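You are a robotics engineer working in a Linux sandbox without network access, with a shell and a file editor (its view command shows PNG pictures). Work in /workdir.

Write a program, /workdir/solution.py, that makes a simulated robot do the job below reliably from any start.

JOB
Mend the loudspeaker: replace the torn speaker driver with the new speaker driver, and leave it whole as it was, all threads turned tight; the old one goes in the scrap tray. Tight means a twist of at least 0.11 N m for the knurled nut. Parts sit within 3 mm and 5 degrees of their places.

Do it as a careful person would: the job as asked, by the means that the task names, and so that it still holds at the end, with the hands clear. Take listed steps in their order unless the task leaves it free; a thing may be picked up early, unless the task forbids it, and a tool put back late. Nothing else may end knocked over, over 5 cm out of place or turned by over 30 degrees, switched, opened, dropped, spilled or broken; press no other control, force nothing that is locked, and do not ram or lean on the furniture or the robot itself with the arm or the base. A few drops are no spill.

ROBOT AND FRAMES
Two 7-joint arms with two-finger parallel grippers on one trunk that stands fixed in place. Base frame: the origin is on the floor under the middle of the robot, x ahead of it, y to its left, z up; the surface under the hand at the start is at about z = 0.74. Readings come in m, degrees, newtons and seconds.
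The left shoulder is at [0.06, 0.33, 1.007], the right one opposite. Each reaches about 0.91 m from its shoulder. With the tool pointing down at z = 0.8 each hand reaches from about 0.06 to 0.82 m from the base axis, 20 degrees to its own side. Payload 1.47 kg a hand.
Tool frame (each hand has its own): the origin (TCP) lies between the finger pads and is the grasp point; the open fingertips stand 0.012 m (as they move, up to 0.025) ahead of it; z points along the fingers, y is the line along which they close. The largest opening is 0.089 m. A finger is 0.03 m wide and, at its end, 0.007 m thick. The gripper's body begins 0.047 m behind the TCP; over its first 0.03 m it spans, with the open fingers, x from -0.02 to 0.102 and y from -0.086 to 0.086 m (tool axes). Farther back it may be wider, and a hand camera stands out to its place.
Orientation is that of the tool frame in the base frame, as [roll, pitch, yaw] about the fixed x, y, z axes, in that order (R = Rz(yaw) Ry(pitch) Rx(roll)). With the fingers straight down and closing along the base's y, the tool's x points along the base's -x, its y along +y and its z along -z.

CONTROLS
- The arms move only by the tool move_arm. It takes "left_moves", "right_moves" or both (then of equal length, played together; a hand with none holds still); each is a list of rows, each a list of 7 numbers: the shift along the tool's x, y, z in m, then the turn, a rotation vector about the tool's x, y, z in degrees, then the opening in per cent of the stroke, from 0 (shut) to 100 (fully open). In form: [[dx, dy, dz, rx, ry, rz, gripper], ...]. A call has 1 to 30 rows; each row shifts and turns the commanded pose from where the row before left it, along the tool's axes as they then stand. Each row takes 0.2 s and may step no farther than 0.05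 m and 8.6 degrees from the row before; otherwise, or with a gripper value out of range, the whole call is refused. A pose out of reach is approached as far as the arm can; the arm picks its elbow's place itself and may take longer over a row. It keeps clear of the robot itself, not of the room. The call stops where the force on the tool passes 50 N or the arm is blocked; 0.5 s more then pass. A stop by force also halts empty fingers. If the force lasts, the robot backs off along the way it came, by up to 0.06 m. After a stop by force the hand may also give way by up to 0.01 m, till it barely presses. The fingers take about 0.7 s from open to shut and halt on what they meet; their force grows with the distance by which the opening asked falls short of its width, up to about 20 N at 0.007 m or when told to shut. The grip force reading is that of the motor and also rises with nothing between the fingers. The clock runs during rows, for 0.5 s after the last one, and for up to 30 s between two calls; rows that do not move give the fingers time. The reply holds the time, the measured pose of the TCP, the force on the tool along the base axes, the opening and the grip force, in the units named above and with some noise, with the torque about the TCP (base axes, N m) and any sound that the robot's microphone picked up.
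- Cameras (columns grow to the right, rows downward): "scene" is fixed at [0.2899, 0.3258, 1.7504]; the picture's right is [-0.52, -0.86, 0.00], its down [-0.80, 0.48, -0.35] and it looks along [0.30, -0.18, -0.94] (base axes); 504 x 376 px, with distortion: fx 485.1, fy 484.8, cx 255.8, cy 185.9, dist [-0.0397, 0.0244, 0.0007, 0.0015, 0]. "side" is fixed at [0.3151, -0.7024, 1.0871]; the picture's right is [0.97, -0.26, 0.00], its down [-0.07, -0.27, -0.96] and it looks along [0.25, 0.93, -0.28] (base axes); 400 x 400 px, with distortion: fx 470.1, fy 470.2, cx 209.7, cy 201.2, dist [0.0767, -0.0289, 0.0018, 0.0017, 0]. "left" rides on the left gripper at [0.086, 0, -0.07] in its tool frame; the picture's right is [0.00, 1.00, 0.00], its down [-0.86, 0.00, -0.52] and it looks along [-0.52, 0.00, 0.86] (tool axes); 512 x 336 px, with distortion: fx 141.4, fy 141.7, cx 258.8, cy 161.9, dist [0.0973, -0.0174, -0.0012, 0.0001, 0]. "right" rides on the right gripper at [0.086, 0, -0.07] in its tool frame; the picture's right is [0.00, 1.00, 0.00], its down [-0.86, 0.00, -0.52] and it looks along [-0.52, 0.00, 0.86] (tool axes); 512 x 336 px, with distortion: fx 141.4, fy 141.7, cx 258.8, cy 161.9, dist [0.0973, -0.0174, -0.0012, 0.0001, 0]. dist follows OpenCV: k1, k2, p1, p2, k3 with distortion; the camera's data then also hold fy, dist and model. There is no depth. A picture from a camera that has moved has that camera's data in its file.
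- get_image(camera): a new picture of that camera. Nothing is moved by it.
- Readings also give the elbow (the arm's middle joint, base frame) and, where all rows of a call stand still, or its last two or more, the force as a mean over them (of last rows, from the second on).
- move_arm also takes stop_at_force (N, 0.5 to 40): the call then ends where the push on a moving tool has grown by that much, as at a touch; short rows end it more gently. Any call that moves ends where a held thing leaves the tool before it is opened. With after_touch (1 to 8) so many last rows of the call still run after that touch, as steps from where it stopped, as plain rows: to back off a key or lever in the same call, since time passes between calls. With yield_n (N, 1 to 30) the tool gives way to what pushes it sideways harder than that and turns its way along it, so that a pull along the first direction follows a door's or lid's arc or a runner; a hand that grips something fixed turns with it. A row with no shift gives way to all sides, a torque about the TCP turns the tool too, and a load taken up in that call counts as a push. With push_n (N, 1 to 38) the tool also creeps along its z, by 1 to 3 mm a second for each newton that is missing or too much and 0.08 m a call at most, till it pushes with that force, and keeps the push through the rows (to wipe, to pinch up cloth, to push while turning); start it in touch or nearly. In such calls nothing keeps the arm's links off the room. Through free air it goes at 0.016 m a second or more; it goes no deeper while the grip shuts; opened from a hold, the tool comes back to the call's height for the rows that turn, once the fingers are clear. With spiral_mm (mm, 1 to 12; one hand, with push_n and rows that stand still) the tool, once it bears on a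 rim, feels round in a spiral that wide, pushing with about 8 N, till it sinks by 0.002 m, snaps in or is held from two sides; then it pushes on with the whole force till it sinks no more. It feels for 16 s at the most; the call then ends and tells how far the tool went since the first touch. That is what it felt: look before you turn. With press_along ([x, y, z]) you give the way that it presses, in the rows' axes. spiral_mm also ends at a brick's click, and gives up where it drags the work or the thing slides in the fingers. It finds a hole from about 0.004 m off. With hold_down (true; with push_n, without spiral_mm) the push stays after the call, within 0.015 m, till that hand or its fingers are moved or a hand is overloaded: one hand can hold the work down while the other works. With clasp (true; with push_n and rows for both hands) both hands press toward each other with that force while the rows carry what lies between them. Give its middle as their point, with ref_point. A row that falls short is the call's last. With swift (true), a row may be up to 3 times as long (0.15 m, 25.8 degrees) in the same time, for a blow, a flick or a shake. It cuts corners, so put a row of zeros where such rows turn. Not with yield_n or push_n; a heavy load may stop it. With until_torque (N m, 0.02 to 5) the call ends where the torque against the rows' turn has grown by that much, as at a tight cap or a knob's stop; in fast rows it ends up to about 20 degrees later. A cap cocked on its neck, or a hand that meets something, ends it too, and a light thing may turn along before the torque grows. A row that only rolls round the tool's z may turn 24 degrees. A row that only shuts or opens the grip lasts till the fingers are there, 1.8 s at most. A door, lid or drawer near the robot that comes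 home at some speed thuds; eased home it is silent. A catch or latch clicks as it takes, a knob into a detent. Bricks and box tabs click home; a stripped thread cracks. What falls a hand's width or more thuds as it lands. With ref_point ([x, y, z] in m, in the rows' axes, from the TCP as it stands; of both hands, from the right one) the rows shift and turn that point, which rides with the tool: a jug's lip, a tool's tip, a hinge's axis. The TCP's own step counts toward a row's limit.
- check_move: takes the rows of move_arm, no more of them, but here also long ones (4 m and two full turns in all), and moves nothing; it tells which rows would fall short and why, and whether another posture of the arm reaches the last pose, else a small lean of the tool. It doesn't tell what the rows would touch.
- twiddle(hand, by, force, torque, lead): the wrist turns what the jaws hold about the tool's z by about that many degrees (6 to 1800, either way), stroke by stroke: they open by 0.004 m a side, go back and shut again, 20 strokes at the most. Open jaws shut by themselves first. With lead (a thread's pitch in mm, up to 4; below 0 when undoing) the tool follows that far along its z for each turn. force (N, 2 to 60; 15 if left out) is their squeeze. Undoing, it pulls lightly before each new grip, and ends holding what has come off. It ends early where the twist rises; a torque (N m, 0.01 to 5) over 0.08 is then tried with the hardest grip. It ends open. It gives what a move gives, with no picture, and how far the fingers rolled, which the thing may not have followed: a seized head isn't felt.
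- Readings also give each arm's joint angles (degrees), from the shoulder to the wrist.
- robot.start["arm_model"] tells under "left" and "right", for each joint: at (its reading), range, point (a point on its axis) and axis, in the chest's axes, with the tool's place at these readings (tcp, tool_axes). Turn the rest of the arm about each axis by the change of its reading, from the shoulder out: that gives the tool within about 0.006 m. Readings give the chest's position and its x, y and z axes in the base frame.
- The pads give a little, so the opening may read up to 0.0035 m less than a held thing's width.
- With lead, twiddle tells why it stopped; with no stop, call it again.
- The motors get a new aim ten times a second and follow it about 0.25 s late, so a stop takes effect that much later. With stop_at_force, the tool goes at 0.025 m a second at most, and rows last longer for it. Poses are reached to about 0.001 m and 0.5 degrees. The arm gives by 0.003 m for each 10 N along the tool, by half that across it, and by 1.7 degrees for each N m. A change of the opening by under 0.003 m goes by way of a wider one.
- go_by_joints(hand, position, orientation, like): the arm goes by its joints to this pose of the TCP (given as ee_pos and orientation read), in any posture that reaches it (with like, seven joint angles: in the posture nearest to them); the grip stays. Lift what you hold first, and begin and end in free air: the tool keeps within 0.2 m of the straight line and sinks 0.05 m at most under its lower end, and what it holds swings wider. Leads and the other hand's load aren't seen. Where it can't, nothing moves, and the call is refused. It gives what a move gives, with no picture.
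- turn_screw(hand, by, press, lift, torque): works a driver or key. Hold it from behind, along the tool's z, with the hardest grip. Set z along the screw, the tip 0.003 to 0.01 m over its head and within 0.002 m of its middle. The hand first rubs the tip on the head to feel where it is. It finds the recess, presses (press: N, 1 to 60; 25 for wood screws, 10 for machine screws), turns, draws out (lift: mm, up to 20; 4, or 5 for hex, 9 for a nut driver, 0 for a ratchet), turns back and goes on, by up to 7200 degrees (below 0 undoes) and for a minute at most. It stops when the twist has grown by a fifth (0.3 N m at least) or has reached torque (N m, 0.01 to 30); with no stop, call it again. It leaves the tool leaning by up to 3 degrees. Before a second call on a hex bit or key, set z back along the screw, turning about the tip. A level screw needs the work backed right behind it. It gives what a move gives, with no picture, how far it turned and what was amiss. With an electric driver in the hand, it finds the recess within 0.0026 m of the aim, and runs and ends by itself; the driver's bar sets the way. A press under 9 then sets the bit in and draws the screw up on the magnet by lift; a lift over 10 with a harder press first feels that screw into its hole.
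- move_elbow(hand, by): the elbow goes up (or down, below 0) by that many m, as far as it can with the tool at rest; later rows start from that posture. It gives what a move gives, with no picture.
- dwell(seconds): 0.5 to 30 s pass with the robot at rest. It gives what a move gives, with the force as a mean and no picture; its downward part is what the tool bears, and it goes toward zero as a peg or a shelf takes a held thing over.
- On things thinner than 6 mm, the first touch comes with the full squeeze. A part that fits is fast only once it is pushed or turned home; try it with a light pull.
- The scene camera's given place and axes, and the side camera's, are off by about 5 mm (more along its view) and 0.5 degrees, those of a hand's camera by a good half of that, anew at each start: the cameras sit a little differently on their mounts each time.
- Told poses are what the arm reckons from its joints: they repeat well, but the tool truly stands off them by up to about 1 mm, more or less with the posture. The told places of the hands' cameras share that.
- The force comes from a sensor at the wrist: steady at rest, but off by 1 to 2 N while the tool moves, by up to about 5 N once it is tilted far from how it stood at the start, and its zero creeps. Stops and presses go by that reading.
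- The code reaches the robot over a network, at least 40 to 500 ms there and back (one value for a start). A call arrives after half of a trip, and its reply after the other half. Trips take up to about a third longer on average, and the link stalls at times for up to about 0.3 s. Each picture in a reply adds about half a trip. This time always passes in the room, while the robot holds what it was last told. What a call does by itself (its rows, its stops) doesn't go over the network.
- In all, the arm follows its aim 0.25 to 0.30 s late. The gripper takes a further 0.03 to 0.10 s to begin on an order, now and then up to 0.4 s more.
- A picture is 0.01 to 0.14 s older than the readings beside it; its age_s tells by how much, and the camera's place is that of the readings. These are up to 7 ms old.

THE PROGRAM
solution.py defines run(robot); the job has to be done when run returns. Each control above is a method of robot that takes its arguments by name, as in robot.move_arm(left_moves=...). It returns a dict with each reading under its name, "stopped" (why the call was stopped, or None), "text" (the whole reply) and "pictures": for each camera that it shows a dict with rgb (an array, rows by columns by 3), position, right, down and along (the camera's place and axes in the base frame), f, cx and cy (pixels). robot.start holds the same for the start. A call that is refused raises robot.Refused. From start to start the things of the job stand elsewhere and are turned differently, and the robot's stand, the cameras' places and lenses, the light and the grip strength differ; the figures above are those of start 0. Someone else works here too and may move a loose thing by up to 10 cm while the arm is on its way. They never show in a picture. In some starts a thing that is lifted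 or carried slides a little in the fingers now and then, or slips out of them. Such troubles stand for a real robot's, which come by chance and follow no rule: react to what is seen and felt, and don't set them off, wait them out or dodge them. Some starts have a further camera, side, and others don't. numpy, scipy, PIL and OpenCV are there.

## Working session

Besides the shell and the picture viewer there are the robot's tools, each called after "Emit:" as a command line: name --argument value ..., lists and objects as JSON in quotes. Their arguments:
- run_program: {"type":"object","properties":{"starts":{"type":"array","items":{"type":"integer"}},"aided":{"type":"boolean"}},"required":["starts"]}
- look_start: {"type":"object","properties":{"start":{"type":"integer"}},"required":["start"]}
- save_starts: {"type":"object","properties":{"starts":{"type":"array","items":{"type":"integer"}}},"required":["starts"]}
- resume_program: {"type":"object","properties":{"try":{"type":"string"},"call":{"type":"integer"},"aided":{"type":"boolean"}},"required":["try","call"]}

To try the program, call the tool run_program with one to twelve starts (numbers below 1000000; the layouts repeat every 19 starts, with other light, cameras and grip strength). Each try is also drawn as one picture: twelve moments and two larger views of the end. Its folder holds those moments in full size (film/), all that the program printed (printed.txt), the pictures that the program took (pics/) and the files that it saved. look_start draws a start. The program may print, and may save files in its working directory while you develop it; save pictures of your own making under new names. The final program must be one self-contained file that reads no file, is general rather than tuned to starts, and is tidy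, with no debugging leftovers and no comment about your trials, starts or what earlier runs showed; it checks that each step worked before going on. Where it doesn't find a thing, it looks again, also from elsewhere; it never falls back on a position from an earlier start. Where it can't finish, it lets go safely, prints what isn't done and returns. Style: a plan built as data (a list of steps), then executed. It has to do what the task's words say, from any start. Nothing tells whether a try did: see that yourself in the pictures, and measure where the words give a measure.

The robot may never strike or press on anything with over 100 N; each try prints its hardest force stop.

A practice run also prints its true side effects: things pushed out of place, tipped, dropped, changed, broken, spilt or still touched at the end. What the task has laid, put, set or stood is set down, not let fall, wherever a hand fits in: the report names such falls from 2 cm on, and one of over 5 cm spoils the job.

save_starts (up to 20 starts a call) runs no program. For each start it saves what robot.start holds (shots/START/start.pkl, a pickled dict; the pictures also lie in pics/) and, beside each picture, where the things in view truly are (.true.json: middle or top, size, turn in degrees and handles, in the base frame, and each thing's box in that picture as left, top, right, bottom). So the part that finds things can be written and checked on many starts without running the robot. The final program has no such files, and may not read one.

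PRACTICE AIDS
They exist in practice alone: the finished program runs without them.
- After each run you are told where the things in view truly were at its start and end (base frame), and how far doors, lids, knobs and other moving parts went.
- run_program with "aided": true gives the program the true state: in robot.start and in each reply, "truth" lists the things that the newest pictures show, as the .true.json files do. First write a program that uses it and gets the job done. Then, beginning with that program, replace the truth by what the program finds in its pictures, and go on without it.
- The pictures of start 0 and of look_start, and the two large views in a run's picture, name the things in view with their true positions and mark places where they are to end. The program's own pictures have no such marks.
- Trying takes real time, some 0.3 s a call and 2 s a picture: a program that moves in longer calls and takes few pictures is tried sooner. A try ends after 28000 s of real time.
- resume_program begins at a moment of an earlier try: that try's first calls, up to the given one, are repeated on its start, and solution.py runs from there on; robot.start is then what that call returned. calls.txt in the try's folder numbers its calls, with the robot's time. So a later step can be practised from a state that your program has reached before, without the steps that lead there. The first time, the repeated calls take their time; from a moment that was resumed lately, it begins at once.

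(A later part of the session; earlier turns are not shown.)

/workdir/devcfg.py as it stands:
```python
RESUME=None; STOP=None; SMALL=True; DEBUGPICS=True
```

```bash
cd /workdir; ls; cat build.sh; wc -l parts/*.py; cat parts/1_head.py
```

```text
__pycache__
build.sh
cam.py
devcfg.py
e1.py
ed.py
exp.sh
kin.py
lg.sh
lib.py
mont.py
my
orth.py
parts
parts_bak1
parts_bak2
pics
runs
shots
solution.py
start0
t1.py
t10.py
t11.py
t12.py
t13.py
t14.py
t15.py
t16.py
t17.py
t18.py
t2.py
t3.py
t4.py
t5.py
t6.py
t7.py
t8.py
t9.py
vm.py
vt.py
#!/bin/bash
cd /workdir
if [ "$1" = final ]; then cat parts/[1-5]_*.py > solution.py; else cat parts/[1-5]_*.py parts/8_dev.py > solution.py; echo "RESUME=${1:-None}; STOP=${2:-None}; SMALL=True; DEBUGPICS=True" > devcfg.py; fi
python3 -m pyflakes solution.py 2>/dev/null | grep -v "RESUME\|STOP\|SMALL"; python3 -m py_compile solution.py
   44 parts/1_head.py
  364 parts/2_vision.py
  228 parts/3_motion.py
  659 parts/4_job.py
   46 parts/5_plan.py
   79 parts/8_dev.py
   18 parts/collect.py
 1438 total
"""Mend the loudspeaker: grille off, nuts off, driver exchanged, nuts on and tight, grille on.

Lengths are in metres and angles in degrees. A place is (x, y, z, yaw) in the base frame.
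"""
import re
from collections import namedtuple
from contextlib import suppress
from itertools import product

import cv2
import numpy as np
from scipy.spatial.transform import Rotation

TABLE = 0.74
BAFFLE = 0.815


class Setback(Exception):
    """A step did not work out; it may be tried again."""


def wrap(angle):
    return (angle + 180.0) % 360.0 - 180.0


def about_z(yaw):
    return Rotation.from_euler("z", yaw, degrees=True).as_matrix()


def pointing_down(yaw):
    """Tool axes with the fingers straight down and the tool's x at this yaw."""
    return about_z(yaw) @ np.diag([1.0, -1.0, -1.0])


def from_place(place, points):
    """Points of a thing's own frame, in the base frame."""
    return np.asarray(points) @ about_z(place[3]).T + place[:3]


def into_place(place, points):
    """Points of the base frame, in a thing's own frame."""
    return (np.asarray(points) - place[:3]) @ about_z(place[3])
```

```bash
cd /workdir; cat parts/2_vision.py
```

```text
# ------------------------------------------------------------------------------------ pictures

def ramp(values, low, high):
    return np.clip((values - low) / (high - low), 0.0, 1.0)


class View:
    """One picture with its camera. `mount` is the camera's own small shift and turn."""

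    def __init__(self, picture, mount=None, tool=None, width=0.0):
        self.position = np.array(picture["position"], float)
        left, _, right = np.linalg.svd([picture["right"], picture["down"], picture["along"]])
        self.axes = left @ right
        self.focal = np.array([picture["f"], picture.get("fy", picture["f"])])
        self.centre = np.array([picture["cx"], picture["cy"]])
        self.lens = np.array(picture.get("dist", np.zeros(5)), float)
        self.mount = np.zeros(6) if mount is None else mount
        rgb = np.asarray(picture["rgb"], np.float32) + 4.0
        self.widest = min(4.5, 1.3 * np.sum((np.array(rgb.shape[1::-1]) / 2 / self.focal) ** 2))
        self.clear = np.ones(rgb.shape[:2], np.float32)
        if tool is not None:
            self.hide_gripper(tool, width)
        self.maps = self.tints(rgb / self.mat_colour(rgb))

    def project(self, points, mount=None):
        mount = self.mount if mount is None else mount
        local = (np.asarray(points) - self.position) @ self.axes.T
        local = local + np.cross(mount[3:], local) + mount[:3]
        x, y = np.moveaxis(local[..., :2] / np.maximum(local[..., 2:], 1e-4), -1, 0)
        k1, k2, p1, p2, k3 = self.lens
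        r2 = np.minimum(x * x + y * y, self.widest)
        gain = 1 + k1 * r2 + k2 * r2 ** 2 + k3 * r2 ** 3 + 2 * np.clip(p1 * y + p2 * x, -0.1, 0.1)
        return np.stack([x * gain + p2 * r2, y * gain + p1 * r2], -1) * self.focal + self.centre

    def hide_gripper(self, tool, width):
        position, axes = tool
        half = width / 2 - 0.001
        tip = 0.026 - 110 * max(0.0, width - 0.03) ** 3.2
        self.clear[int(self.project(position + axes @ (0.028, 0, -0.047))[1]) - 3:] = 0.0
        pad = [(half, tip), (half + 0.010, tip), (half, tip - 0.06), (half + 0.024, tip - 0.05)]
        link = [(half, tip - 0.06), (half + 0.024, tip - 0.05), (0.09, -0.06), (0.04, -0.06)]
        for side in (-1, 1):
            for part in (pad, link):
                corners = np.array([(x, side * y, z) for x in (-0.015, 0.015) for y, z in part])
                self.hide(corners @ axes.T + position)

    def hide(self, corners):
        """Disregard the part of the picture that a solid with these corners covers."""
        outline = cv2.convexHull(np.clip(self.project(corners), -2000, 2000).astype(np.int32))
        cv2.fillConvexPoly(self.clear, outline, 0.0)
        cv2.polylines(self.clear, [outline], True, 0.0, 6)

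    def mat_colour(self, rgb):
        """The colour of the grey work mat: the commonest pale grey at table height."""
        x, y = np.mgrid[0.25:0.85:0.005, -0.3:0.6:0.005]
        pixels = self.project(np.stack([x, y, np.full_like(x, TABLE)], -1))
        colours = self.sample(rgb, pixels)[self.sample(self.clear, pixels) > 0.99]
        if len(colours) < 200:
            colours = rgb[self.clear > 0.99]
        shares = colours / colours.mean(axis=1, keepdims=True)
        grey, near = np.ones(3), np.ones(len(colours), bool)
        for tolerance in (0.16, 0.09, 0.05):
            closer = np.abs(shares - grey).max(axis=1) < tolerance
            near = closer if closer.sum() > 20 else near
            grey = np.median(shares[near], axis=0)
        return (grey * np.median(colours[near].mean(axis=1))).astype(np.float32)

    @staticmethod
    def tints(rgb):
        """Maps of the picture: two plain channels for edges, and how well each tint fits (0 to 1)."""
        red, green, blue = np.moveaxis(cv2.GaussianBlur(rgb, (0, 0), 0.7), -1, 0)
        light = (red + green + blue) / 3
        warm, ruddy = (red - blue) / (red + blue), (red - green) / (red + green)
        neutral = 1 - ramp(np.maximum(np.abs(warm), np.abs(ruddy)), 0.05, 0.13)
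        yellowish = ramp((green - blue) / np.maximum(red - blue, 0.02), 0.10, 0.22)
        return {"light": rgb.mean(axis=2), "warm": rgb[..., 0] - rgb[..., 2],
                "neutral": neutral,
                "wood": ramp(warm, 0.07, 0.18) * yellowish,
                "red": ramp(ruddy, 0.14, 0.26) * (1 - yellowish),
                "blue": ramp(-warm, 0.15, 0.32),
                "dark": (1 - ramp(light, 0.55, 0.9)) * (1 - ramp(np.abs(warm), 0.2, 0.45)),
                "pale": neutral * ramp(light, 0.55, 0.85)}

    @staticmethod
    def sample(image, pixels):
        pixels = np.clip(pixels, -9999, 9999).astype(np.float32)
        return cv2.remap(image, pixels[..., 0], pixels[..., 1], cv2.INTER_LINEAR)

    def from_above(self, name, points, unseen):
        """A map's values at a grid of points, with `unseen` where the picture does not show them."""
        pixels = self.project(points)
        return np.where(self.sample(self.clear, pixels) > 0.99, self.sample(self.maps[name], pixels), unseen)


# ------------------------------------------------------------------------------ what things look like

# A patch is a set of points of a thing that show a tint, or that are darker than those `beside` them.
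# An edge is a stretch of its outline, which runs from `bottom` to `top`, and across which a channel
# rises outward (1), falls (-1) or does either (0). A thing's foot is how far it reaches under its origin.
Patch = namedtuple("Patch", "tint height points beside", defaults=[None])
Edge = namedtuple("Edge", "points normals bottom top channel rise")
Thing = namedtuple("Thing", "name size foot patches edges")
Fit = namedtuple("Fit", "place tilt share")


def box(x_low, x_high, half_width, spacing=0.003):
    """Points round a rectangle, with their outward normals."""
    def along(low, high):
        return np.linspace(low + 0.003, high - 0.003, max(2, int((high - low) / spacing)))
    rows = [(x, side * half_width, 0, side) for side in (-1, 1) for x in along(x_low, x_high)]
    rows += [(x, y, side, 0) for x, side in ((x_low, -1), (x_high, 1)) for y in along(-half_width, half_width)]
    return np.array(rows)[:, :2], np.array(rows)[:, 2:]


def oval(middle, half_length, half_width, count=48):
    """Points round an ellipse, with their outward normals."""
    angles = np.linspace(0, 2 * np.pi, count, endpoint=False)
    ring = np.stack([np.cos(angles), np.sin(angles)], -1)
    normals = ring / (half_length, half_width)
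    return ring * (half_length, half_width) + middle, normals / np.linalg.norm(normals, axis=1)[:, None]


def line(x_low, x_high, y=0.0):
    return np.array([(x, y) for x in np.linspace(x_low, x_high, 9)])


# The cabinet's frame has its origin on the baffle, in the middle of the driver's seat; x points to the
# tweeter. A driver's origin is under the middle of its plate, the grille's under the middle of its rim.
STUDS = np.array([(0.062, 0.017), (-0.062, -0.017), (0.062, -0.017), (-0.062, 0.017)])
STUD_HEIGHT, PLATE, MAGNET, GRILLE_HEIGHT, NUT_HEIGHT = 0.012, 0.003, 0.030, 0.026, 0.017

CABINET = Thing(
    "cabinet", (0.28, 0.11), BAFFLE - TABLE,
    [Patch("wood", 0.0, np.vstack([line(-0.09, 0.16, y) for y in (-0.0505, 0.0505)])),
     Patch("wood", 0.0, np.array([(x, y) for x in (-0.1035, 0.168) for y in (-0.04, -0.02, 0.02, 0.04)])),
     Patch("neutral", 0.0, box(-0.09, 0.156, 0.038, 0.02)[0]),
     Patch("light", 0.002, oval((0.132, 0), 0.019, 0.019, 10)[0],
           np.array([(0.133, 0), (0.156, -0.023), (0.156, 0.023), (0.109, -0.025), (0.109, 0.025)]))],
    [Edge(*box(-0.099, 0.1635, 0.0457), 0.0, 0.0, "warm", 1),
     Edge(*oval((0.132, 0), 0.0262, 0.0262), 0.0, 0.002, "light", 1)])
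GRILLE = Thing(
    "grille", (0.19, 0.059), 0.0,
    [Patch("neutral", GRILLE_HEIGHT, np.vstack([line(-0.09, 0.09, y) for y in (-0.022, 0.022)])),
     *[Patch("light", GRILLE_HEIGHT, line(-0.08, 0.08, 0.021 * y), line(-0.08, 0.08, 0.042 * y)) for y in (-1, 1)],
     *[Patch("light", GRILLE_HEIGHT, line(-0.02, 0.02, 0.089 * x)[:, ::-1], line(-0.02, 0.02, 0.104 * x)[:, ::-1])
       for x in (-1, 1)]],
    [Edge(*box(-0.0954, 0.0954, 0.0295), 0.0, GRILLE_HEIGHT, "light", 1)])
CLOSED_CABINET = CABINET._replace(edges=CABINET.edges + GRILLE.edges)
OPEN_CABINET = CABINET._replace(edges=CABINET.edges + [
    Edge(*box(0.080, 0.092, 0.026, 0.002), 0.0, 0.004, "light", 1),
    Edge(*box(-0.092, -0.080, 0.026, 0.002), 0.0, 0.004, "light", 1)])


def driver(name, cone_tint, cone_rise):
    cone = np.vstack([oval((0, 0), 0.025, 0.011, 12)[0], line(0.012, 0.028), line(-0.028, -0.012)])
    ears = np.vstack([line(0.052, 0.066, y) * (x, 1) for x in (-1, 1) for y in (-0.01, 0.01)])
    return Thing(
        name, (0.144, 0.052), MAGNET,
        [Patch(cone_tint, 0.011, cone), Patch("dark", 0.012, oval((0, 0), 0.040, 0.020, 20)[0]),
         Patch("pale", PLATE, ears)],
        [Edge(*oval((0, 0), 0.033, 0.017), 0.011, 0.011, "warm", cone_rise),
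         Edge(*oval((0, 0), 0.044, 0.022), PLATE, 0.012, "light", 1),
         Edge(*box(-0.072, 0.072, 0.026), 0.0, PLATE, "light", 0)])


NEW_DRIVER, TORN_DRIVER = driver("new driver", "blue", 1), driver("torn driver", "wood", -1)
SCRAP_TRAY = Thing(
    "scrap tray", (0.2, 0.13), 0.0,
    [Patch("red", 0.028, box(-0.092, 0.092, 0.057, 0.02)[0]),
     Patch("red", 0.004, np.vstack([line(-0.07, 0.07, y) for y in (-0.042, 0.042)])),
     Patch("neutral", 0.02, box(-0.115, 0.115, 0.08, 0.02)[0])],
    [Edge(*box(-0.1, 0.1, 0.065), 0.0, 0.028, "warm", -1)])


# ---------------------------------------------------------------------------------- finding things

def grid(middle, half_x, half_y, step):
    x, y = np.meshgrid(np.arange(-half_x, half_x, step), np.arange(-half_y, half_y, step), indexing="ij")
    return np.stack([x + middle[0], y + middle[1], np.zeros_like(x)], -1)


def peaks(scores, apart, least, count):
    """The highest scores in a stack of grids that lie so many cells apart, each with its indices."""
    scores, found = scores.copy(), []
    while len(found) < count and scores.max() > least:
        *_, i, j = index = np.unravel_index(scores.argmax(), scores.shape)
        found.append((index, float(scores[index])))
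        scores[..., max(0, i - apart):i + apart, max(0, j - apart):j + apart] = 0.0
    return found


def search(view, thing, height, near=None):
    """The few places, anywhere or near a given one, at which a thing's tints fit, each with how well (0 to 1)."""
    if near is None:
        middle, half, step, yaws = (0.58, 0.12), (0.36, 0.56), 0.004, np.arange(-180, 180, 4)
    else:
        middle, half, step, yaws = near, (0.12, 0.12), 0.003, near[3] + np.arange(-88, 92, 4)
    margin = int(0.19 / step)
    points = grid(middle, half[0] + margin * step, half[1] + margin * step, step)
    rows, columns = points.shape[0] - 2 * margin, points.shape[1] - 2 * margin
    layers = [view.from_above(patch.tint, points + (0, 0, height + patch.height), np.float32(0.3))
              for patch in thing.patches]

    def mean(layer, spots, yaw):
        cells = margin + np.round(spots @ about_z(yaw)[:2, :2].T / step).astype(int)
        return sum(layer[i:i + rows, j:j + columns] for i, j in cells) / len(cells)

    scores = np.ones((len(yaws), rows, columns), np.float32)
    for score, yaw in zip(scores, yaws):
        for patch, layer in zip(thing.patches, layers):
            value = mean(layer, patch.points, yaw)
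            if patch.beside is not None:
                value = 1.2 * np.sqrt(np.sqrt(np.maximum(0.0, 0.95 - value / mean(layer, patch.beside, yaw))))
            score *= value
    return [(np.array([*points[i + margin, j + margin, :2], height, yaws[k]]), score)
            for (k, i, j), score in peaks(scores, int(0.03 / step), 0.25, 4)]


def trace(view, edge, origin, axes, span):
    """Look for an edge within `span` pixels of where a pose puts it.

    Returns the edge's points in view (in the thing's frame), the directions across it in the picture, the
    pixels where it was found, a weight that is zero where it was not, and which points are on the thing's ends.
    """
    camera = (view.position - origin) @ axes
    facing = np.sum((camera[:2] - edge.points) * edge.normals, axis=1) > 0
    local = np.column_stack([edge.points, np.where(facing, edge.bottom, edge.top)])
    sideways = 0.0005 * np.column_stack([edge.normals[:, 1], -edge.normals[:, 0], np.zeros(len(local))])
    pixels = view.project(local @ axes.T + origin)
    along = view.project((local + sideways) @ axes.T + origin) - pixels
    along /= np.linalg.norm(along, axis=1)[:, None] + 1e-9
    across = along[:, ::-1] * (1, -1)
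    offsets = np.arange(-span - 1, span + 1.01, 0.5)
    strip = pixels[:, None] + offsets[None, :, None] * across[:, None]
    shown = view.sample(view.clear, strip).min(axis=1) > 0.99
    profile = sum(view.sample(view.maps[edge.channel], strip + k * along[:, None]) for k in (-1, 0, 1)) / 3
    slope = profile[:, 4:] - profile[:, :-4] + profile[:, 3:-1] - profile[:, 1:-3]
    slope = slope * edge.rise if edge.rise else np.abs(slope)
    offsets = offsets[2:-2]
    peak = np.argmax(slope * (1 - 0.4 * (offsets / span) ** 2), axis=1)
    index = np.arange(len(peak))
    for _ in range(2):
        peak = np.clip(peak, 1, len(offsets) - 2)
        peak = peak + np.argmax([slope[index, peak + k] for k in (-1, 0, 1)], axis=0) - 1
    inner = np.clip(peak, 1, len(offsets) - 2)
    before, top, after = (slope[index, inner + k] for k in (-1, 0, 1))
    found = offsets[inner] + 0.25 * np.clip((after - before) / np.maximum(2 * top - before - after, 1e-6), -1, 1)
    weight = ramp(top, 0.05, 0.25) * (peak == inner)
    endwise = np.abs(edge.normals[:, 0]) > 0.7
    return [column[shown] for column in (local, across, pixels + found[:, None] * across, weight, endwise)]


FLAT = (0.02, 0.02, 1e-5, 1e-5, 1e-5, 0.2)
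LEVEL = (0.02, 0.02, 0.002, 1e-5, 1e-5, 0.2)
ASKEW = (0.02, 0.02, 0.01, 0.2, 0.1, 0.2)
MOUNT_PLAY = np.array([0.002] * 3 + [0.004] * 3)


def refine(views, thing, place, play=FLAT, spans=(6, 4, 2.5, 2), calibrate=False):
    """Fit a thing's edges to the pictures, starting from a place.

    `play` is how far it may shift along and turn (radians) about its own axes. With `calibrate`, the
    mount of the camera that took the pictures is fitted too, and corrected.
    """
    scale = np.concatenate([play, MOUNT_PLAY]) if calibrate else np.array(play)
    values = np.concatenate([np.zeros(6), views[0].mount / MOUNT_PLAY])[:len(scale)]

    def pose(values):
        change = values[:6] * scale[:6]
        return from_place(place, change[:3]), about_z(place[3]) @ Rotation.from_rotvec(change[3:]).as_matrix()

    def misses(values):
        origin, axes = pose(values)
        mount = values[6:] * MOUNT_PLAY if calibrate else None
        return np.concatenate([np.sum((view.project(local @ axes.T + origin, mount) - found) * across, axis=1)
                               for view, (local, across, found, *_) in zip(views, traces)])

    for span in spans:
        traces = [[np.concatenate(column) for column in
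                   zip(*(trace(view, edge, *pose(values), span) for edge in thing.edges))] for view in views]
        weights, endwise = (np.concatenate([columns[k] for columns in traces]) for k in (3, 4))
        if np.count_nonzero(weights) < 12:
            return Fit(place, 0.0, 0.0)
        now = misses(values)
        slopes = np.column_stack([(misses(values + 0.01 * unit) - now) / 0.01 for unit in np.eye(len(values))])
        step = np.zeros(len(values))
        for softness in span * np.array([1.0, 0.5, 0.3, 0.2, 0.2, 0.2]):
            trust = weights / (1 + ((now + slopes @ step) / softness) ** 2) ** 2
            step = -np.linalg.solve(slopes.T @ (trust[:, None] * slopes) + np.eye(len(values)),
                                    slopes.T @ (trust * now) + values)
        values = values + step
        if calibrate:
            views[0].mount[:] = values[6:] * MOUNT_PLAY
    origin, axes = pose(values)
    good = (weights > 0.2) & (np.abs(misses(values)) < 0.8)
    share = sum(np.sum(good & group) / (np.sum(group) + 1) for group in (endwise, ~endwise)) / 2
    return Fit(np.append(origin, np.degrees(np.arctan2(axes[1, 0], axes[0, 0]))),
               np.degrees(np.arccos(min(1.0, axes[2, 2]))), share)


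def dark_dots(view, points, step):
    """For a level grid of points: how plainly the picture shows a nut's bore there (0 to 1), or NaN."""
    light = view.from_above("light", points, np.nan)
    size = 2 * int(0.0045 / step) + 1
    unseen = cv2.dilate(np.isnan(light).astype(np.uint8), np.ones((size, size), np.uint8)) > 0
    light = np.nan_to_num(light, nan=1.0).astype(np.float32)
    dot, smooth = (cv2.GaussianBlur(light, (0, 0), blur / step) for blur in (0.0010, 0.0006))
    ring = np.array([np.roll(smooth, tuple(shift), (0, 1))
                     for shift in np.round(oval((0, 0), 0.0045, 0.0045, 12)[0] / step).astype(int)])
    return np.where(unseen, np.nan, 1 - dot / np.sort(ring, axis=0)[1])


def find_bore(view, point, half):
    """The bore of a standing nut whose top is near a point, or None."""
    step = 0.0003
    points = grid(point, half + 0.006, half + 0.006, step) + (0, 0, point[2])
    contrast = np.nan_to_num(dark_dots(view, points, step))
    contrast[np.abs(points - point).max(axis=-1) > half] = 0.0
    if contrast.max() < 0.3:
        return None
    middle = points[np.unravel_index(contrast.argmax(), contrast.shape)]
    light = view.from_above("light", points, np.nan)
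    near = np.linalg.norm(points - middle, axis=-1) < 0.0036
    depth = np.maximum(0.0, (light[near].min() + np.percentile(light[near], 80)) / 2 - light[near]) + 1e-9
    return depth @ points[near] / depth.sum()


def standing_nuts(views, middle, half, heights):
    """The tops of the nuts that stand near a point: dark dots on which most pictures agree."""
    step = 0.0006
    points = grid(middle, half, half, step)
    contrast = np.array([[dark_dots(view, points + (0, 0, height), step) for height in heights] for view in views])
    scores = np.nansum(np.minimum(contrast, 0.6), axis=0) / np.maximum(np.isfinite(contrast).sum(axis=0), 3)
    return [points[i, j] + (0, 0, heights[k]) for (k, i, j), _ in peaks(scores, int(0.012 / step), 0.25, 8)]


def corners_of(thing, place):
    """Points that span a thing's outline."""
    return from_place(place, [(*point, height) for edge in thing.edges for point in edge.points
                              for height in (edge.bottom, edge.top)])


def outside(place, size, points):
    """How far points lie outside a thing's footprint; 0 inside it."""
    flat = np.asarray(points)[..., :2] - place[:2]
    return np.linalg.norm(np.maximum(np.abs(flat @ about_z(place[3])[:2, :2]) - np.divide(size, 2), 0), axis=-1)


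def mat_clearance(views, points, step, taken):
    """For a grid of points on the table: how far each is from the nearest spot that is not bare mat."""
    votes, seen = 0.0, 0.0
    for view in views:
        light, neutral = (view.from_above(name, points, np.nan) for name in ("light", "neutral"))
        steepness = (view.position[2] - TABLE) / np.linalg.norm(points - view.position, axis=-1)
        weight = np.isfinite(light) * steepness ** 4
        votes = votes + weight * ((neutral > 0.5) & (light > 0.55) & (light < 1.28))
        seen = seen + weight
    bare = (votes > 0.5 * seen + 0.01) & ~taken
    _, labels, stats, _ = cv2.connectedComponentsWithStats(
        cv2.morphologyEx(bare.astype(np.uint8), cv2.MORPH_OPEN, np.ones((3, 3), np.uint8)), connectivity=4)
    mat = labels == 1 + np.argmax(stats[1:, cv2.CC_STAT_AREA])
    return step * cv2.distanceTransform(np.pad(mat, 1).astype(np.uint8), cv2.DIST_L2, 5)[1:-1, 1:-1]
```

```bash
cd /workdir; cat parts/3_motion.py
```

```text
# ------------------------------------------------------------------------------------- one arm

STROKE = 0.0888
REACH = 0.70
CLEAR_HEIGHT = 0.91
UPPER_ARM, FOREARM = (0.293, 0.0525), (0.3425, 0.0775)
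WRIST = (0.076, 0.247)


def fingertips(width):
    """How far the fingertips stand ahead of the TCP at an opening."""
    return np.interp(width, (0.0, 0.014, 0.027, 0.040, 0.052, 0.059, 0.071, 0.089),
                     (0.024, 0.025, 0.025, 0.0241, 0.0225, 0.0212, 0.0184, 0.012))


class Arm:
    """One arm with its gripper and camera. It keeps track of the commanded pose (the aim)."""

    def __init__(self, robot, side):
        self.robot, self.side = robot, side
        self.sign = 1 if side == "left" else -1
        self.shoulder = np.array([0.06, 0.33 * self.sign, 1.007])
        self.reply = robot.start
        self.datum = np.zeros(3)
        self.aim, self.axes = self.pose()
        self.opening = min(STROKE, self.read("grip_width"))
        camera = robot.start["pictures"][side]
        self.eye = (np.array(camera["position"]) - self.aim) @ self.axes
        self.eye_axes = {name: np.array(camera[name]) @ self.axes for name in ("right", "down", "along")}
        self.mount = np.zeros(6)
        self.aim_is_sure = True
        self.sounds = []

    def read(self, name):
        return self.reply[f"{self.side}_{name}"]

    def pose(self):
        axes = Rotation.from_euler("xyz", self.read("orientation"), degrees=True).as_matrix()
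        return self.read("ee_pos") - self.datum, axes

    def place(self):
        position, axes = self.pose()
        return np.append(position, np.degrees(np.arctan2(axes[1, 0], axes[0, 0])))

    @property
    def yaw(self):
        return np.degrees(np.arctan2(self.axes[1, 0], self.axes[0, 0]))

    def distance(self, point):
        return np.linalg.norm(np.asarray(point[:2]) - self.shoulder[:2])

    def bearing(self, point):
        """The yaw at which the wrist is in the middle of its range with the tool at this point."""
        return np.degrees(np.arctan2(point[1] - self.shoulder[1], point[0] - self.shoulder[0]))

    def wrist(self):
        """How far the wrist is twisted from the middle of its range."""
        return wrap(self.yaw - self.bearing(self.aim))

    def easy_yaw(self, point, yaw):
        """This yaw or its opposite, whichever twists the wrist less."""
        return wrap(yaw if abs(wrap(yaw - self.bearing(point))) <= 90 else yaw + 180)

    def within_reach(self, point):
        """The point, drawn toward the shoulder as far as its height calls for."""
        rise = point[2] + WRIST[1] - self.shoulder[2]
        span = np.hypot(*UPPER_ARM) + np.hypot(*FOREARM) - 0.008
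        limit = np.sqrt(span ** 2 - rise ** 2) + WRIST[0]
        share = min(1.0, limit / self.distance(point))
        return np.append(self.shoulder[:2] + share * (point[:2] - self.shoulder[:2]), point[2])

    def posture(self, point, yaw):
        """Joint angles that hold the tool there, pointing down, with the elbow up."""
        out, rise = self.distance(point) - WRIST[0], point[2] + WRIST[1] - self.shoulder[2]
        upper, fore, span = np.hypot(*UPPER_ARM), np.hypot(*FOREARM), np.hypot(out, rise)
        at_shoulder = np.arccos(min(1.0, (upper ** 2 + span ** 2 - fore ** 2) / (2 * upper * span)))
        at_wrist = np.arccos(min(1.0, (fore ** 2 + span ** 2 - upper ** 2) / (2 * fore * span)))
        lean = np.arctan2(out, rise)
        second = np.degrees(lean - at_shoulder - np.arctan2(*UPPER_ARM[::-1]))
        both = np.degrees(lean + at_wrist + np.arctan2(*FOREARM[::-1]))
        bearing = self.bearing(point)
        return [-self.sign * bearing, second, 0, both - second, 0, 180 - both,
                self.sign * wrap(yaw - bearing)]

    def row(self, shift=(0, 0, 0), turn=(0, 0, 0)):
        return [*map(float, shift), *map(float, turn), float(100 * self.opening / STROKE)]

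    def rows_to(self, position, axes, step):
        turn = Rotation.from_matrix(self.axes.T @ axes).as_rotvec(degrees=True)
        shift = position - self.aim
        count = int(np.ceil(max(np.linalg.norm(shift) / step, np.linalg.norm(turn) / 8.0, 1)))
        rows, now = [], self.axes
        for _ in range(count):
            rows.append(self.row(now.T @ shift / count, turn / count))
            now = now @ Rotation.from_rotvec(turn / count, degrees=True).as_matrix()
        return rows

    def rows_turning(self, angle, per_row=24.0):
        """Rows that roll the tool about its own axis; a positive angle is anticlockwise from above."""
        count = int(np.ceil(abs(angle) / per_row - 1e-6))
        return [self.row(turn=(0, 0, -angle / count)) for _ in range(count)]

    def play(self, rows, **options):
        """Run the rows. Returns why they were cut short, or None."""
        for first in range(0, len(rows), 30):
            part, start = rows[first:first + 30], self.aim
            self.reply = self.robot.move_arm(**{f"{self.side}_moves": part}, **options)
            self.sounds += [word for line in self.reply["text"].splitlines() if line.startswith("heard")
                            for word in re.findall("snap|pop", line)]
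            for row in part:
                self.aim = self.aim + self.axes @ row[:3]
                self.axes = self.axes @ Rotation.from_rotvec(row[3:6], degrees=True).as_matrix()
            stopped = self.reply["stopped"]
            position, way = self.pose()[0], self.aim - start
            if stopped and "row's line" in stopped and way @ way > 1e-8:
                self.aim = start + way * (way @ (position - start)) / (way @ way)
            elif stopped or "push_n" in options or np.linalg.norm(position - self.aim) > 0.004:
                self.resync()
            if stopped:
                return stopped
        return None

    def resync(self):
        """Take the measured pose for the aim, after a move that did not end where it was told to."""
        self.aim, self.axes = self.pose()
        self.aim_is_sure = False

    def move(self, position, axes=None, step=0.04, **options):
        """Go straight to a pose."""
        position = np.array(position[:3], float)
        axes = self.axes if axes is None else axes
        return self.play(self.rows_to(position, axes, step), **options)

    def glide(self, position, yaw=None, step=0.04):
        """Go straight through free air, pointing down, and make sure of having arrived."""
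        position = np.array(position[:3], float)
        yaw = self.yaw if yaw is None else yaw
        twist = wrap(yaw - self.bearing(position)) - self.wrist()
        if abs(twist) > 30:
            self.play(self.rows_turning(twist))
        for _ in range(2):
            stopped = self.move(position, pointing_down(yaw), step)
            if stopped:
                raise Setback(f"the {self.side} arm was {stopped}")
            if self.miss(position, yaw) < 0.0013:
                return
            self.resync()
        if self.miss(position, yaw) > 0.004:
            raise Setback(f"the {self.side} hand cannot get to {np.round(position, 3)}")

    def miss(self, position, yaw):
        """How far the tool is off a pose, counting 0.002 for each degree."""
        here, axes = self.pose()
        angle = Rotation.from_matrix(axes.T @ pointing_down(yaw)).magnitude()
        return max(np.linalg.norm(here - position), 0.002 * np.degrees(angle))

    def travel(self, position, yaw):
        """Go by the joints, which also restores the elbow-up posture and a known aim."""
        position = np.array(position[:3], float)
        try:
            self.reply = self.robot.go_by_joints(
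                hand=self.side, position=(position + self.datum).tolist(),
                orientation=[180.0, 0.0, float(wrap(yaw))],
                like=[float(angle) for angle in self.posture(position, yaw)])
        except self.robot.Refused:
            return self.glide(position, yaw)
        if self.reply["stopped"] or self.miss(position, yaw) > 0.004:
            self.resync()
            raise Setback(f"the {self.side} arm did not arrive: {self.reply['stopped']}")
        self.aim, self.axes, self.aim_is_sure = position, pointing_down(yaw), True

    def hover(self, point, height, yaw):
        """Go up to a height that is well clear of everything, and over a point."""
        self.rise(min(height, CLEAR_HEIGHT))
        position = self.within_reach(np.append(point[:2], height))
        if np.linalg.norm(position[:2] - self.aim[:2]) > 0.12:
            self.rise(CLEAR_HEIGHT)
            self.glide(self.within_reach(np.append(point[:2], max(height, CLEAR_HEIGHT))), yaw)
        if self.miss(position, yaw) > 0.0013:
            self.glide(position, yaw)
        if not self.aim_is_sure or abs(self.read("joint angles")[2]) > 20:
            self.travel(position, yaw)

    def rest(self):
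        """Stand aside, off the table and out of the other arm's way."""
        position = np.array([0.25, 0.55 * self.sign, 1.08])
        if self.miss(position, 0.0) > 0.01:
            self.rise(1.03)
            self.travel(position, 0.0)

    def rise(self, height, step=0.04):
        """Go straight up to at least this height."""
        if self.aim[2] < height:
            return self.move(self.within_reach(np.append(self.aim[:2], height)), step=step)

    def lower(self, height, force=3.0, step=0.003):
        """Go straight down to this height or to a touch. Returns whether it touched."""
        return self.move([*self.aim[:2], height], step=step, stop_at_force=force) is not None

    def fingers(self, opening):
        """Set the opening and return the width that the fingers come to."""
        self.opening = opening
        self.play([self.row()])
        return self.read("grip_width")

    def load(self):
        """The upward force on the resting tool."""
        self.play([self.row()] * 3)
        return self.read("mean force")[2]

    def twist(self):
        """The anticlockwise torque on the resting tool, as a mean of several readings."""
        readings = [self.read("ft_torque")[2]]
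        for _ in range(3):
            self.play([self.row()])
            readings.append(self.read("ft_torque")[2])
        return np.mean(readings)

    def look(self):
        """A picture, placed by the tool's own readings, so that what is seen and what is felt agree."""
        self.play([self.row()])
        position, axes = self.pose()
        picture = dict(self.robot.get_image(camera=self.side)["pictures"][self.side],
                       position=position + axes @ self.eye,
                       **{name: axes @ axis for name, axis in self.eye_axes.items()})
        return View(picture, self.mount, (position, axes), self.read("grip_width"))
```

```bash
cd /workdir; sed -n 1,340p parts/4_job.py
```

```text
# ------------------------------------------------------------------------------------- the job

SURVEY_STATIONS = [
    {"right": [(0.45, -0.20, 90)], "left": [(0.45, 0.05, -90), (0.45, 0.38, -90)]},
    {"right": [(0.52, -0.30, -90)], "left": [(0.52, 0.20, 90), (0.52, 0.52, 90)]}]
HAND_FOOTPRINT = box(-0.04, 0.105, 0.09, 0.02)[0]
NUT_SPOTS = np.sign(STUDS) * (0.060, 0.040)
NUDGES = 0.001 * np.array([(0, 0), (-1, 0), (1, 0), (0, 1), (0, -1), (-2, 0), (2, 0), (0, 0)])
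NUT_OPENING = 0.022
NUT_GRIP = BAFFLE + 0.039
NUT_FREE = NUT_GRIP + 0.012
SWING = 288.0
SEEN, PLAINLY_SEEN = 0.33, 0.55
WIDE, VERY_WIDE = (9, 6, 4, 2.5, 2), (24, 16, 10, 6, 4, 2.5, 2)
SNUG, TIGHT = 0.06, 0.125
IN_HAND = (0.004, 0.001, 0.005, 0.005, 0.03, 0.03)
ON_SEAT = (0.003, 0.003, 0.005, 0.01, 0.03, 0.03)
TRAY_FLOOR = TABLE + 0.004


class Job:
    def __init__(self, robot):
        self.robot = robot
        self.arms = [Arm(robot, "left"), Arm(robot, "right")]
        self.surveys, self.views = 0, []
        self.places = {}
        self.rests_at = {CABINET.name: BAFFLE, GRILLE.name: BAFFLE, TORN_DRIVER.name: BAFFLE,
                         NEW_DRIVER.name: TABLE + MAGNET + 0.002, SCRAP_TRAY.name: TABLE}
        self.cabinet_look = CLOSED_CABINET
        self.carried, self.astray, self.in_trouble = None, None, False
        self.nuts = ["on its stud"] * len(STUDS)
        self.taken_spots = []

    # ---- looking

    @property
    def cabinet(self):
        return self.places[CABINET.name]

    def on_cabinet(self, point, height):
        return from_place(self.cabinet, (*point, height - BAFFLE))

    def off_cabinet(self, points):
        """How far points lie outside the cabinet's footprint."""
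        return outside(np.append(self.on_cabinet((0.032, 0), BAFFLE), self.cabinet[3]), CABINET.size, points)

    def survey(self):
        """Picture the whole table from both hands and from the scene camera; each time from elsewhere."""
        stations = SURVEY_STATIONS[self.surveys % len(SURVEY_STATIONS)]
        self.surveys, self.views = self.surveys + 1, []
        for arm in self.arms[::-1]:
            arm.rest()
        for arm in self.arms[::-1]:
            for x, y, yaw in stations[arm.side]:
                arm.travel((x, y, 1.06), yaw)
                self.views.append(arm.look())
            arm.rest()
        self.views.append(View(self.robot.get_image(camera="scene")["pictures"]["scene"]))

    def best_match(self, views, thing, near=None):
        """The best place for a thing in any of the pictures, or None. One that is astray may lie anyhow."""
        astray, best = thing is self.astray, (0.2, None)
        heights = (TRAY_FLOOR + thing.foot, BAFFLE + 0.008) if astray else (self.rests_at[thing.name],)
        for view, height in product(views, heights):
            for place, score in search(view, thing, height, near):
                fit = refine([view], thing, place, ASKEW, WIDE) if astray else refine([view], thing, place, LEVEL)
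                if fit.share > SEEN and fit.tilt < 40 and score * fit.share > best[0]:
                    best = (score * fit.share, fit.place if astray else np.insert(fit.place[[0, 1, 3]], 2, height))
        return best[1]

    def remember(self, thing, place):
        """Note a place. A thing whose ends look alike is taken to have turned as little as possible."""
        before = self.places.get(thing.name)
        if thing.name != CABINET.name and before is not None and abs(wrap(place[3] - before[3])) > 90:
            place = place + (0, 0, 0, 180)
        self.places[thing.name] = place
        return place

    def find(self, thing, afresh=False):
        """Find a thing in the survey pictures, taking new ones if it is not there."""
        for attempt in range(3):
            if afresh or attempt:
                self.survey()
            place = self.best_match(self.views, thing)
            if place is not None:
                return self.remember(thing, place)
        raise Setback(f"the {thing.name} is not to be seen")

    def work_with(self, arm):
        self.other_arm(arm).rest()
        if arm.aim[2] > 1.02:
            arm.travel((0.42, 0.25 * arm.sign, 1.0), 0.0)
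        return arm

    def glance(self, arm, thing):
        """Look for a thing near its last place from where the hand is. Returns how far it is from there."""
        before = self.places[thing.name]
        place = self.best_match([arm.look()], thing, before)
        if place is None:
            return np.inf
        place = self.remember(thing, place)
        return max(np.linalg.norm(place[:2] - before[:2]), 0.001 * abs(wrap(place[3] - before[3])))

    def spot(self, arm, thing):
        """Go over a thing, wherever it has got to, and measure its place from there."""
        for _ in range(5):
            place = self.places[thing.name]
            yaw = arm.easy_yaw(place, place[3] + 90)
            self.work_with(arm).hover(place[:3] - about_z(yaw) @ (0.04, 0, 0), max(0.92, place[2] + 0.15), yaw)
            moved = self.glance(arm, thing)
            if moved < 0.02:
                return self.places[thing.name]
            if moved == np.inf:
                self.find(thing, afresh=True)
        raise Setback(f"the {thing.name} is not where it was seen")

    def sight_cabinet(self, view):
        """Bring the cabinet's place up to date from a close picture. Returns whether it is still there."""
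        fit = refine([view], self.cabinet_look, self.cabinet, spans=(5, 3, 2, 2))
        if fit.share > PLAINLY_SEEN:
            self.remember(CABINET, fit.place)
        return fit.share > PLAINLY_SEEN

    def over_cabinet(self, point=(0, 0), yaw=None, height=0.885):
        """Go over a point of the cabinet, in line with it unless a yaw is given, and look."""
        arm = self.work_with(self.arm)
        target = self.on_cabinet(point, height)
        arm.hover(target, height, arm.easy_yaw(target, self.cabinet[3]) if yaw is None else yaw)
        view = arm.look()
        if not self.sight_cabinet(view):
            raise Setback("the cabinet is not where it was")
        return view

    def look_all_round(self, points, height):
        """Four pictures from four sides, over these points of the cabinet."""
        arm, views = self.arm, []
        for twist, point in zip((-135, -45, 45, 135), points):
            target = self.on_cabinet(point, height)
            arm.hover(target, height, arm.bearing(target) + twist)
            views.append(arm.look())
        return views

    def calibrate(self, height):
        """Find how the camera sits on the working hand, by looking at the cabinet from all round."""
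        arm, views = self.arm, self.look_all_round([(0, 0), (0.05, 0), (-0.05, 0), (0, 0)], height)
        fit = refine(views, self.cabinet_look, self.cabinet, spans=(8, 6, 4, 2.5, 2, 2), calibrate=True)
        if fit.share < SEEN:
            arm.mount[:] = 0.0
            raise Setback("the pictures of the cabinet do not agree")
        self.remember(CABINET, fit.place)

    def free_spot(self, thing, arms, near):
        """A pose (x, y, z, yaw of the tool) at which the arms can set a thing down on the bare mat."""
        step, margin = 0.005, 30
        points = grid((0.58, 0.12), 0.55, 0.75, step) + (0, 0, TABLE)
        off_cabinet = self.off_cabinet(points)
        taken = off_cabinet == 0
        for place, size in self.taken_spots + [
                (self.places[other.name], other.size) for other in (GRILLE, NEW_DRIVER, TORN_DRIVER, SCRAP_TRAY)
                if other is not thing and other.name in self.places]:
            taken |= outside(place, size, points) == 0
        room = mat_clearance(self.views, points, step, taken)
        inner = points[margin:-margin, margin:-margin]
        length, width = np.divide(thing.size, 2)
        outline = np.vstack([box(-length, length, width, 0.015)[0], line(-length, length),
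                             box(-0.016, 0.016, width + 0.02, 0.015)[0]])

        def least(field, shape, yaw):
            cells = margin + np.round(shape @ about_z(yaw)[:2, :2].T / step).astype(int)
            return np.min([field[i:i + inner.shape[0], j:j + inner.shape[1]] for i, j in cells], axis=0)

        usable = np.ones(inner.shape[:2], bool)
        for arm in arms:
            distance = np.linalg.norm(inner[..., :2] - arm.shoulder[:2], axis=-1)
            usable &= (distance > 0.27) & (distance < REACH - 0.01)
        way = np.linalg.norm(inner[..., :2] - near[:2], axis=-1)
        best = (0.0, None)
        for yaw in range(-130, 131, 10):
            clearance = np.minimum(least(room, outline, yaw), least(off_cabinet, HAND_FOOTPRINT, yaw))
            bearing = np.degrees(np.arctan2(*(inner[..., :2] - arms[0].shoulder[:2]).T[::-1])).T
            fits = usable & (clearance > 0.008) & (np.abs(yaw - bearing) < 140)
            merit = np.where(fits, 0.1 + np.minimum(clearance, 0.04) - 0.04 * way, 0.0)
            i, j = np.unravel_index(merit.argmax(), merit.shape)
            best = max(best, (merit[i, j], np.append(inner[i, j], yaw)), key=lambda entry: entry[0])
        if best[1] is None:
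            raise Setback(f"there is no room on the mat for the {thing.name}")
        return best[1]

    # ---- taking and setting down the grille and the drivers

    def check_hold(self, arm, thing):
        if arm.read("grip_width") < 0.02:
            raise Setback(f"the {thing.name} is not in the fingers")

    def line_up(self, arm, thing, yaw):
        """Bring the open hand close over a thing. Returns its place and the tool's yaw for the grip."""
        for _ in range(4):
            place, other = self.spot(arm, thing), self.other_arm(arm)
            if arm.distance(place) > max(REACH + 0.01, other.distance(place)):
                self.move_to_mat(thing, other, arm)
                continue
            tool_yaw = self.grip_yaw(arm, place, yaw)
            arm.hover(place, max(place[2] + 0.075, 0.87), tool_yaw)
            if thing is self.astray:
                return place, tool_yaw
            if arm.lower(place[2] + 0.075, 4.0, 0.005):
                raise Setback(f"there is no room for the hand at the {thing.name}")
            fit = refine([arm.look()], thing, place, LEVEL, WIDE)
            shift = into_place(place, fit.place[:3]) * (1, 1, 0)
            if fit.share > SEEN and np.linalg.norm(shift) < 0.012:
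                place = self.remember(thing, np.append(from_place(place, shift * (0.5, 1, 1)), fit.place[3]))
                return place, tool_yaw + wrap(2 * (place[3] - tool_yaw)) / 2
        self.astray = thing
        raise Setback(f"the {thing.name} does not lie as it should")

    def take(self, arm, thing, yaw=None):
        """Grip a thing across its middle and raise it a little. Returns its place in the tool's level frame."""
        width, astray = thing.size[1], thing is self.astray
        arm.fingers(STROKE if astray else width + 0.024)
        place, tool_yaw = self.line_up(arm, thing, yaw)
        tips = place[2] + (-0.006 if thing.foot else 0.005) - 0.003 * astray
        if place[2] >= BAFFLE:
            tips = max(tips, BAFFLE + 0.0005)
        grip = tips + fingertips(width)
        arm.glide([*place[:2], arm.aim[2]], tool_yaw)
        if arm.lower(grip, 4.0, 0.005) and arm.aim[2] > grip + 0.012 * astray:
            raise Setback(f"the fingers struck something beside the {thing.name}")
        held = np.array([0, 0, place[2] - arm.aim[2], wrap(place[3] - tool_yaw)])
        self.carried = (arm, thing, held)
        arm.fingers(0.0)
        self.check_hold(arm, thing)
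        arm.rise(arm.aim[2] + 0.015, step=0.005)
        self.check_hold(arm, thing)
        if not astray and not width - 0.007 < arm.read("grip_width") < width + 0.003:
            raise Setback(f"the {thing.name} is askew in the fingers")
        return held

    def grip_yaw(self, arm, place, wanted):
        """Of the two ways round to grip a thing, the one that suits the wrist and clears the cabinet."""
        def merit(yaw):
            hand = from_place(np.append(place[:3], yaw), np.pad(HAND_FOOTPRINT, ((0, 0), (0, 1))))
            twist = abs(wrap(yaw - arm.bearing(place)))
            clear = place[2] > BAFFLE - 0.01 or self.off_cabinet(hand).min() > 0.005
            return twist < 160, clear, wanted is not None and abs(wrap(yaw - wanted)) < 90, -twist

        return wrap(max((place[3], place[3] + 180), key=merit))

    def carry(self, arm, thing, point, yaw):
        arm.rise(CLEAR_HEIGHT)
        self.check_hold(arm, thing)
        arm.hover(point, CLEAR_HEIGHT, yaw)
        self.check_hold(arm, thing)

    def set_down(self, arm, thing, held, point, yaw, surface):
        """Carry a held thing to a point and lower it till it stands on the surface there."""
        self.carry(arm, thing, point, yaw)
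        place = np.array([*point[:2], surface + thing.foot, yaw + held[3]])
        grip = place[2] - held[2]
        arm.glide([*point[:2], grip + 0.05], yaw)
        for force in (2.5, 6.0):
            self.check_hold(arm, thing)
            touched = arm.lower(grip - 0.012, force, 0.004)
            self.check_hold(arm, thing)
            if touched and arm.aim[2] < grip + 0.014:
                return self.let_go(arm, thing, place)
        self.taken_spots.append((place, thing.size))
        raise Setback(f"the {thing.name} does not come to rest where it should")

    def let_go(self, arm, thing, place):
        arm.fingers(min(STROKE, arm.read("grip_width") + 0.018))
        self.carried = self.astray = None
        self.places[thing.name], self.rests_at[thing.name] = place, place[2]
        arm.rise(arm.aim[2] + 0.05)

    def other_arm(self, arm):
        return self.arms[1 - self.arms.index(arm)]

    def move_to_mat(self, thing, *arms):
        """Have the first of the arms put a thing on the mat, where each of them can reach it."""
        self.put_on_mat(thing, self.take(arms[0], thing), *arms)

    def put_on_mat(self, thing, held, *arms):
        spot = self.free_spot(thing, arms, arms[0].aim)
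        self.set_down(arms[0], thing, held, spot, spot[3], TABLE)

    # ---- nuts

    def crosswise(self, point):
        """The yaw at which the fingers close along the cabinet and the wrist has most room to screw down."""
        bearing = self.arm.bearing(self.on_cabinet(point, BAFFLE))
        return bearing + SWING / 2 - (bearing + SWING / 2 - self.cabinet[3] - 90) % 180

    def straddle_nut(self, stud, twist):
        """Put the open fingers round a nut on its stud, with the wrist at this twist."""
        arm = self.arm
        arm.fingers(NUT_OPENING)
        self.over_cabinet(stud, arm.bearing(self.on_cabinet(stud, BAFFLE)) + twist)
        arm.glide(self.on_cabinet(stud, NUT_GRIP + 0.016))
        if arm.lower(NUT_GRIP):
            raise Setback("the fingers struck something beside the nut")

    def release_nut(self):
        self.arm.fingers(NUT_OPENING)
        self.arm.rise(0.88)

    def check_nut_held(self):
        if not 0.009 < self.arm.read("grip_width") < 0.016:
            raise Setback("the nut is not in the fingers")

    def regrip_nut(self, twist):
        """Open, wind the wrist to this twist and shut on the nut."""
        arm, rows = self.arm, []
        if abs(twist - arm.wrist()) > 5:
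            arm.opening = NUT_OPENING
            rows = [arm.row()] + arm.rows_turning(twist - arm.wrist())
        arm.opening = 0.0
        if arm.play(rows + [arm.row()]):
            raise Setback("the wrist was stopped as it turned back")
        self.check_nut_held()

    def turn_nut(self, angle, regrip=True, per_row=24.0, **options):
        """One stroke, as far as asked or as the wrist goes. Returns whether a rising torque ended it."""
        arm = self.arm
        if regrip:
            self.regrip_nut(-np.sign(angle) * SWING / 2)
        angle = np.clip(arm.wrist() + angle, -SWING / 2, SWING / 2) - arm.wrist()
        stopped = arm.play(arm.rows_turning(angle, per_row), **options)
        if stopped and "torque" not in stopped:
            raise Setback("the wrist was stopped as it turned the nut")
        return bool(stopped)

    def nut_is_caught(self):
        """Pull lightly at the held nut. If its thread holds, go back; if not, stay 2.5 mm higher."""
        arm = self.arm
        start, before = arm.aim, arm.load()
        arm.move(start + (0, 0, 0.0025))
        caught = before - arm.load() > 2.0
        if caught:
            arm.move(start)
```

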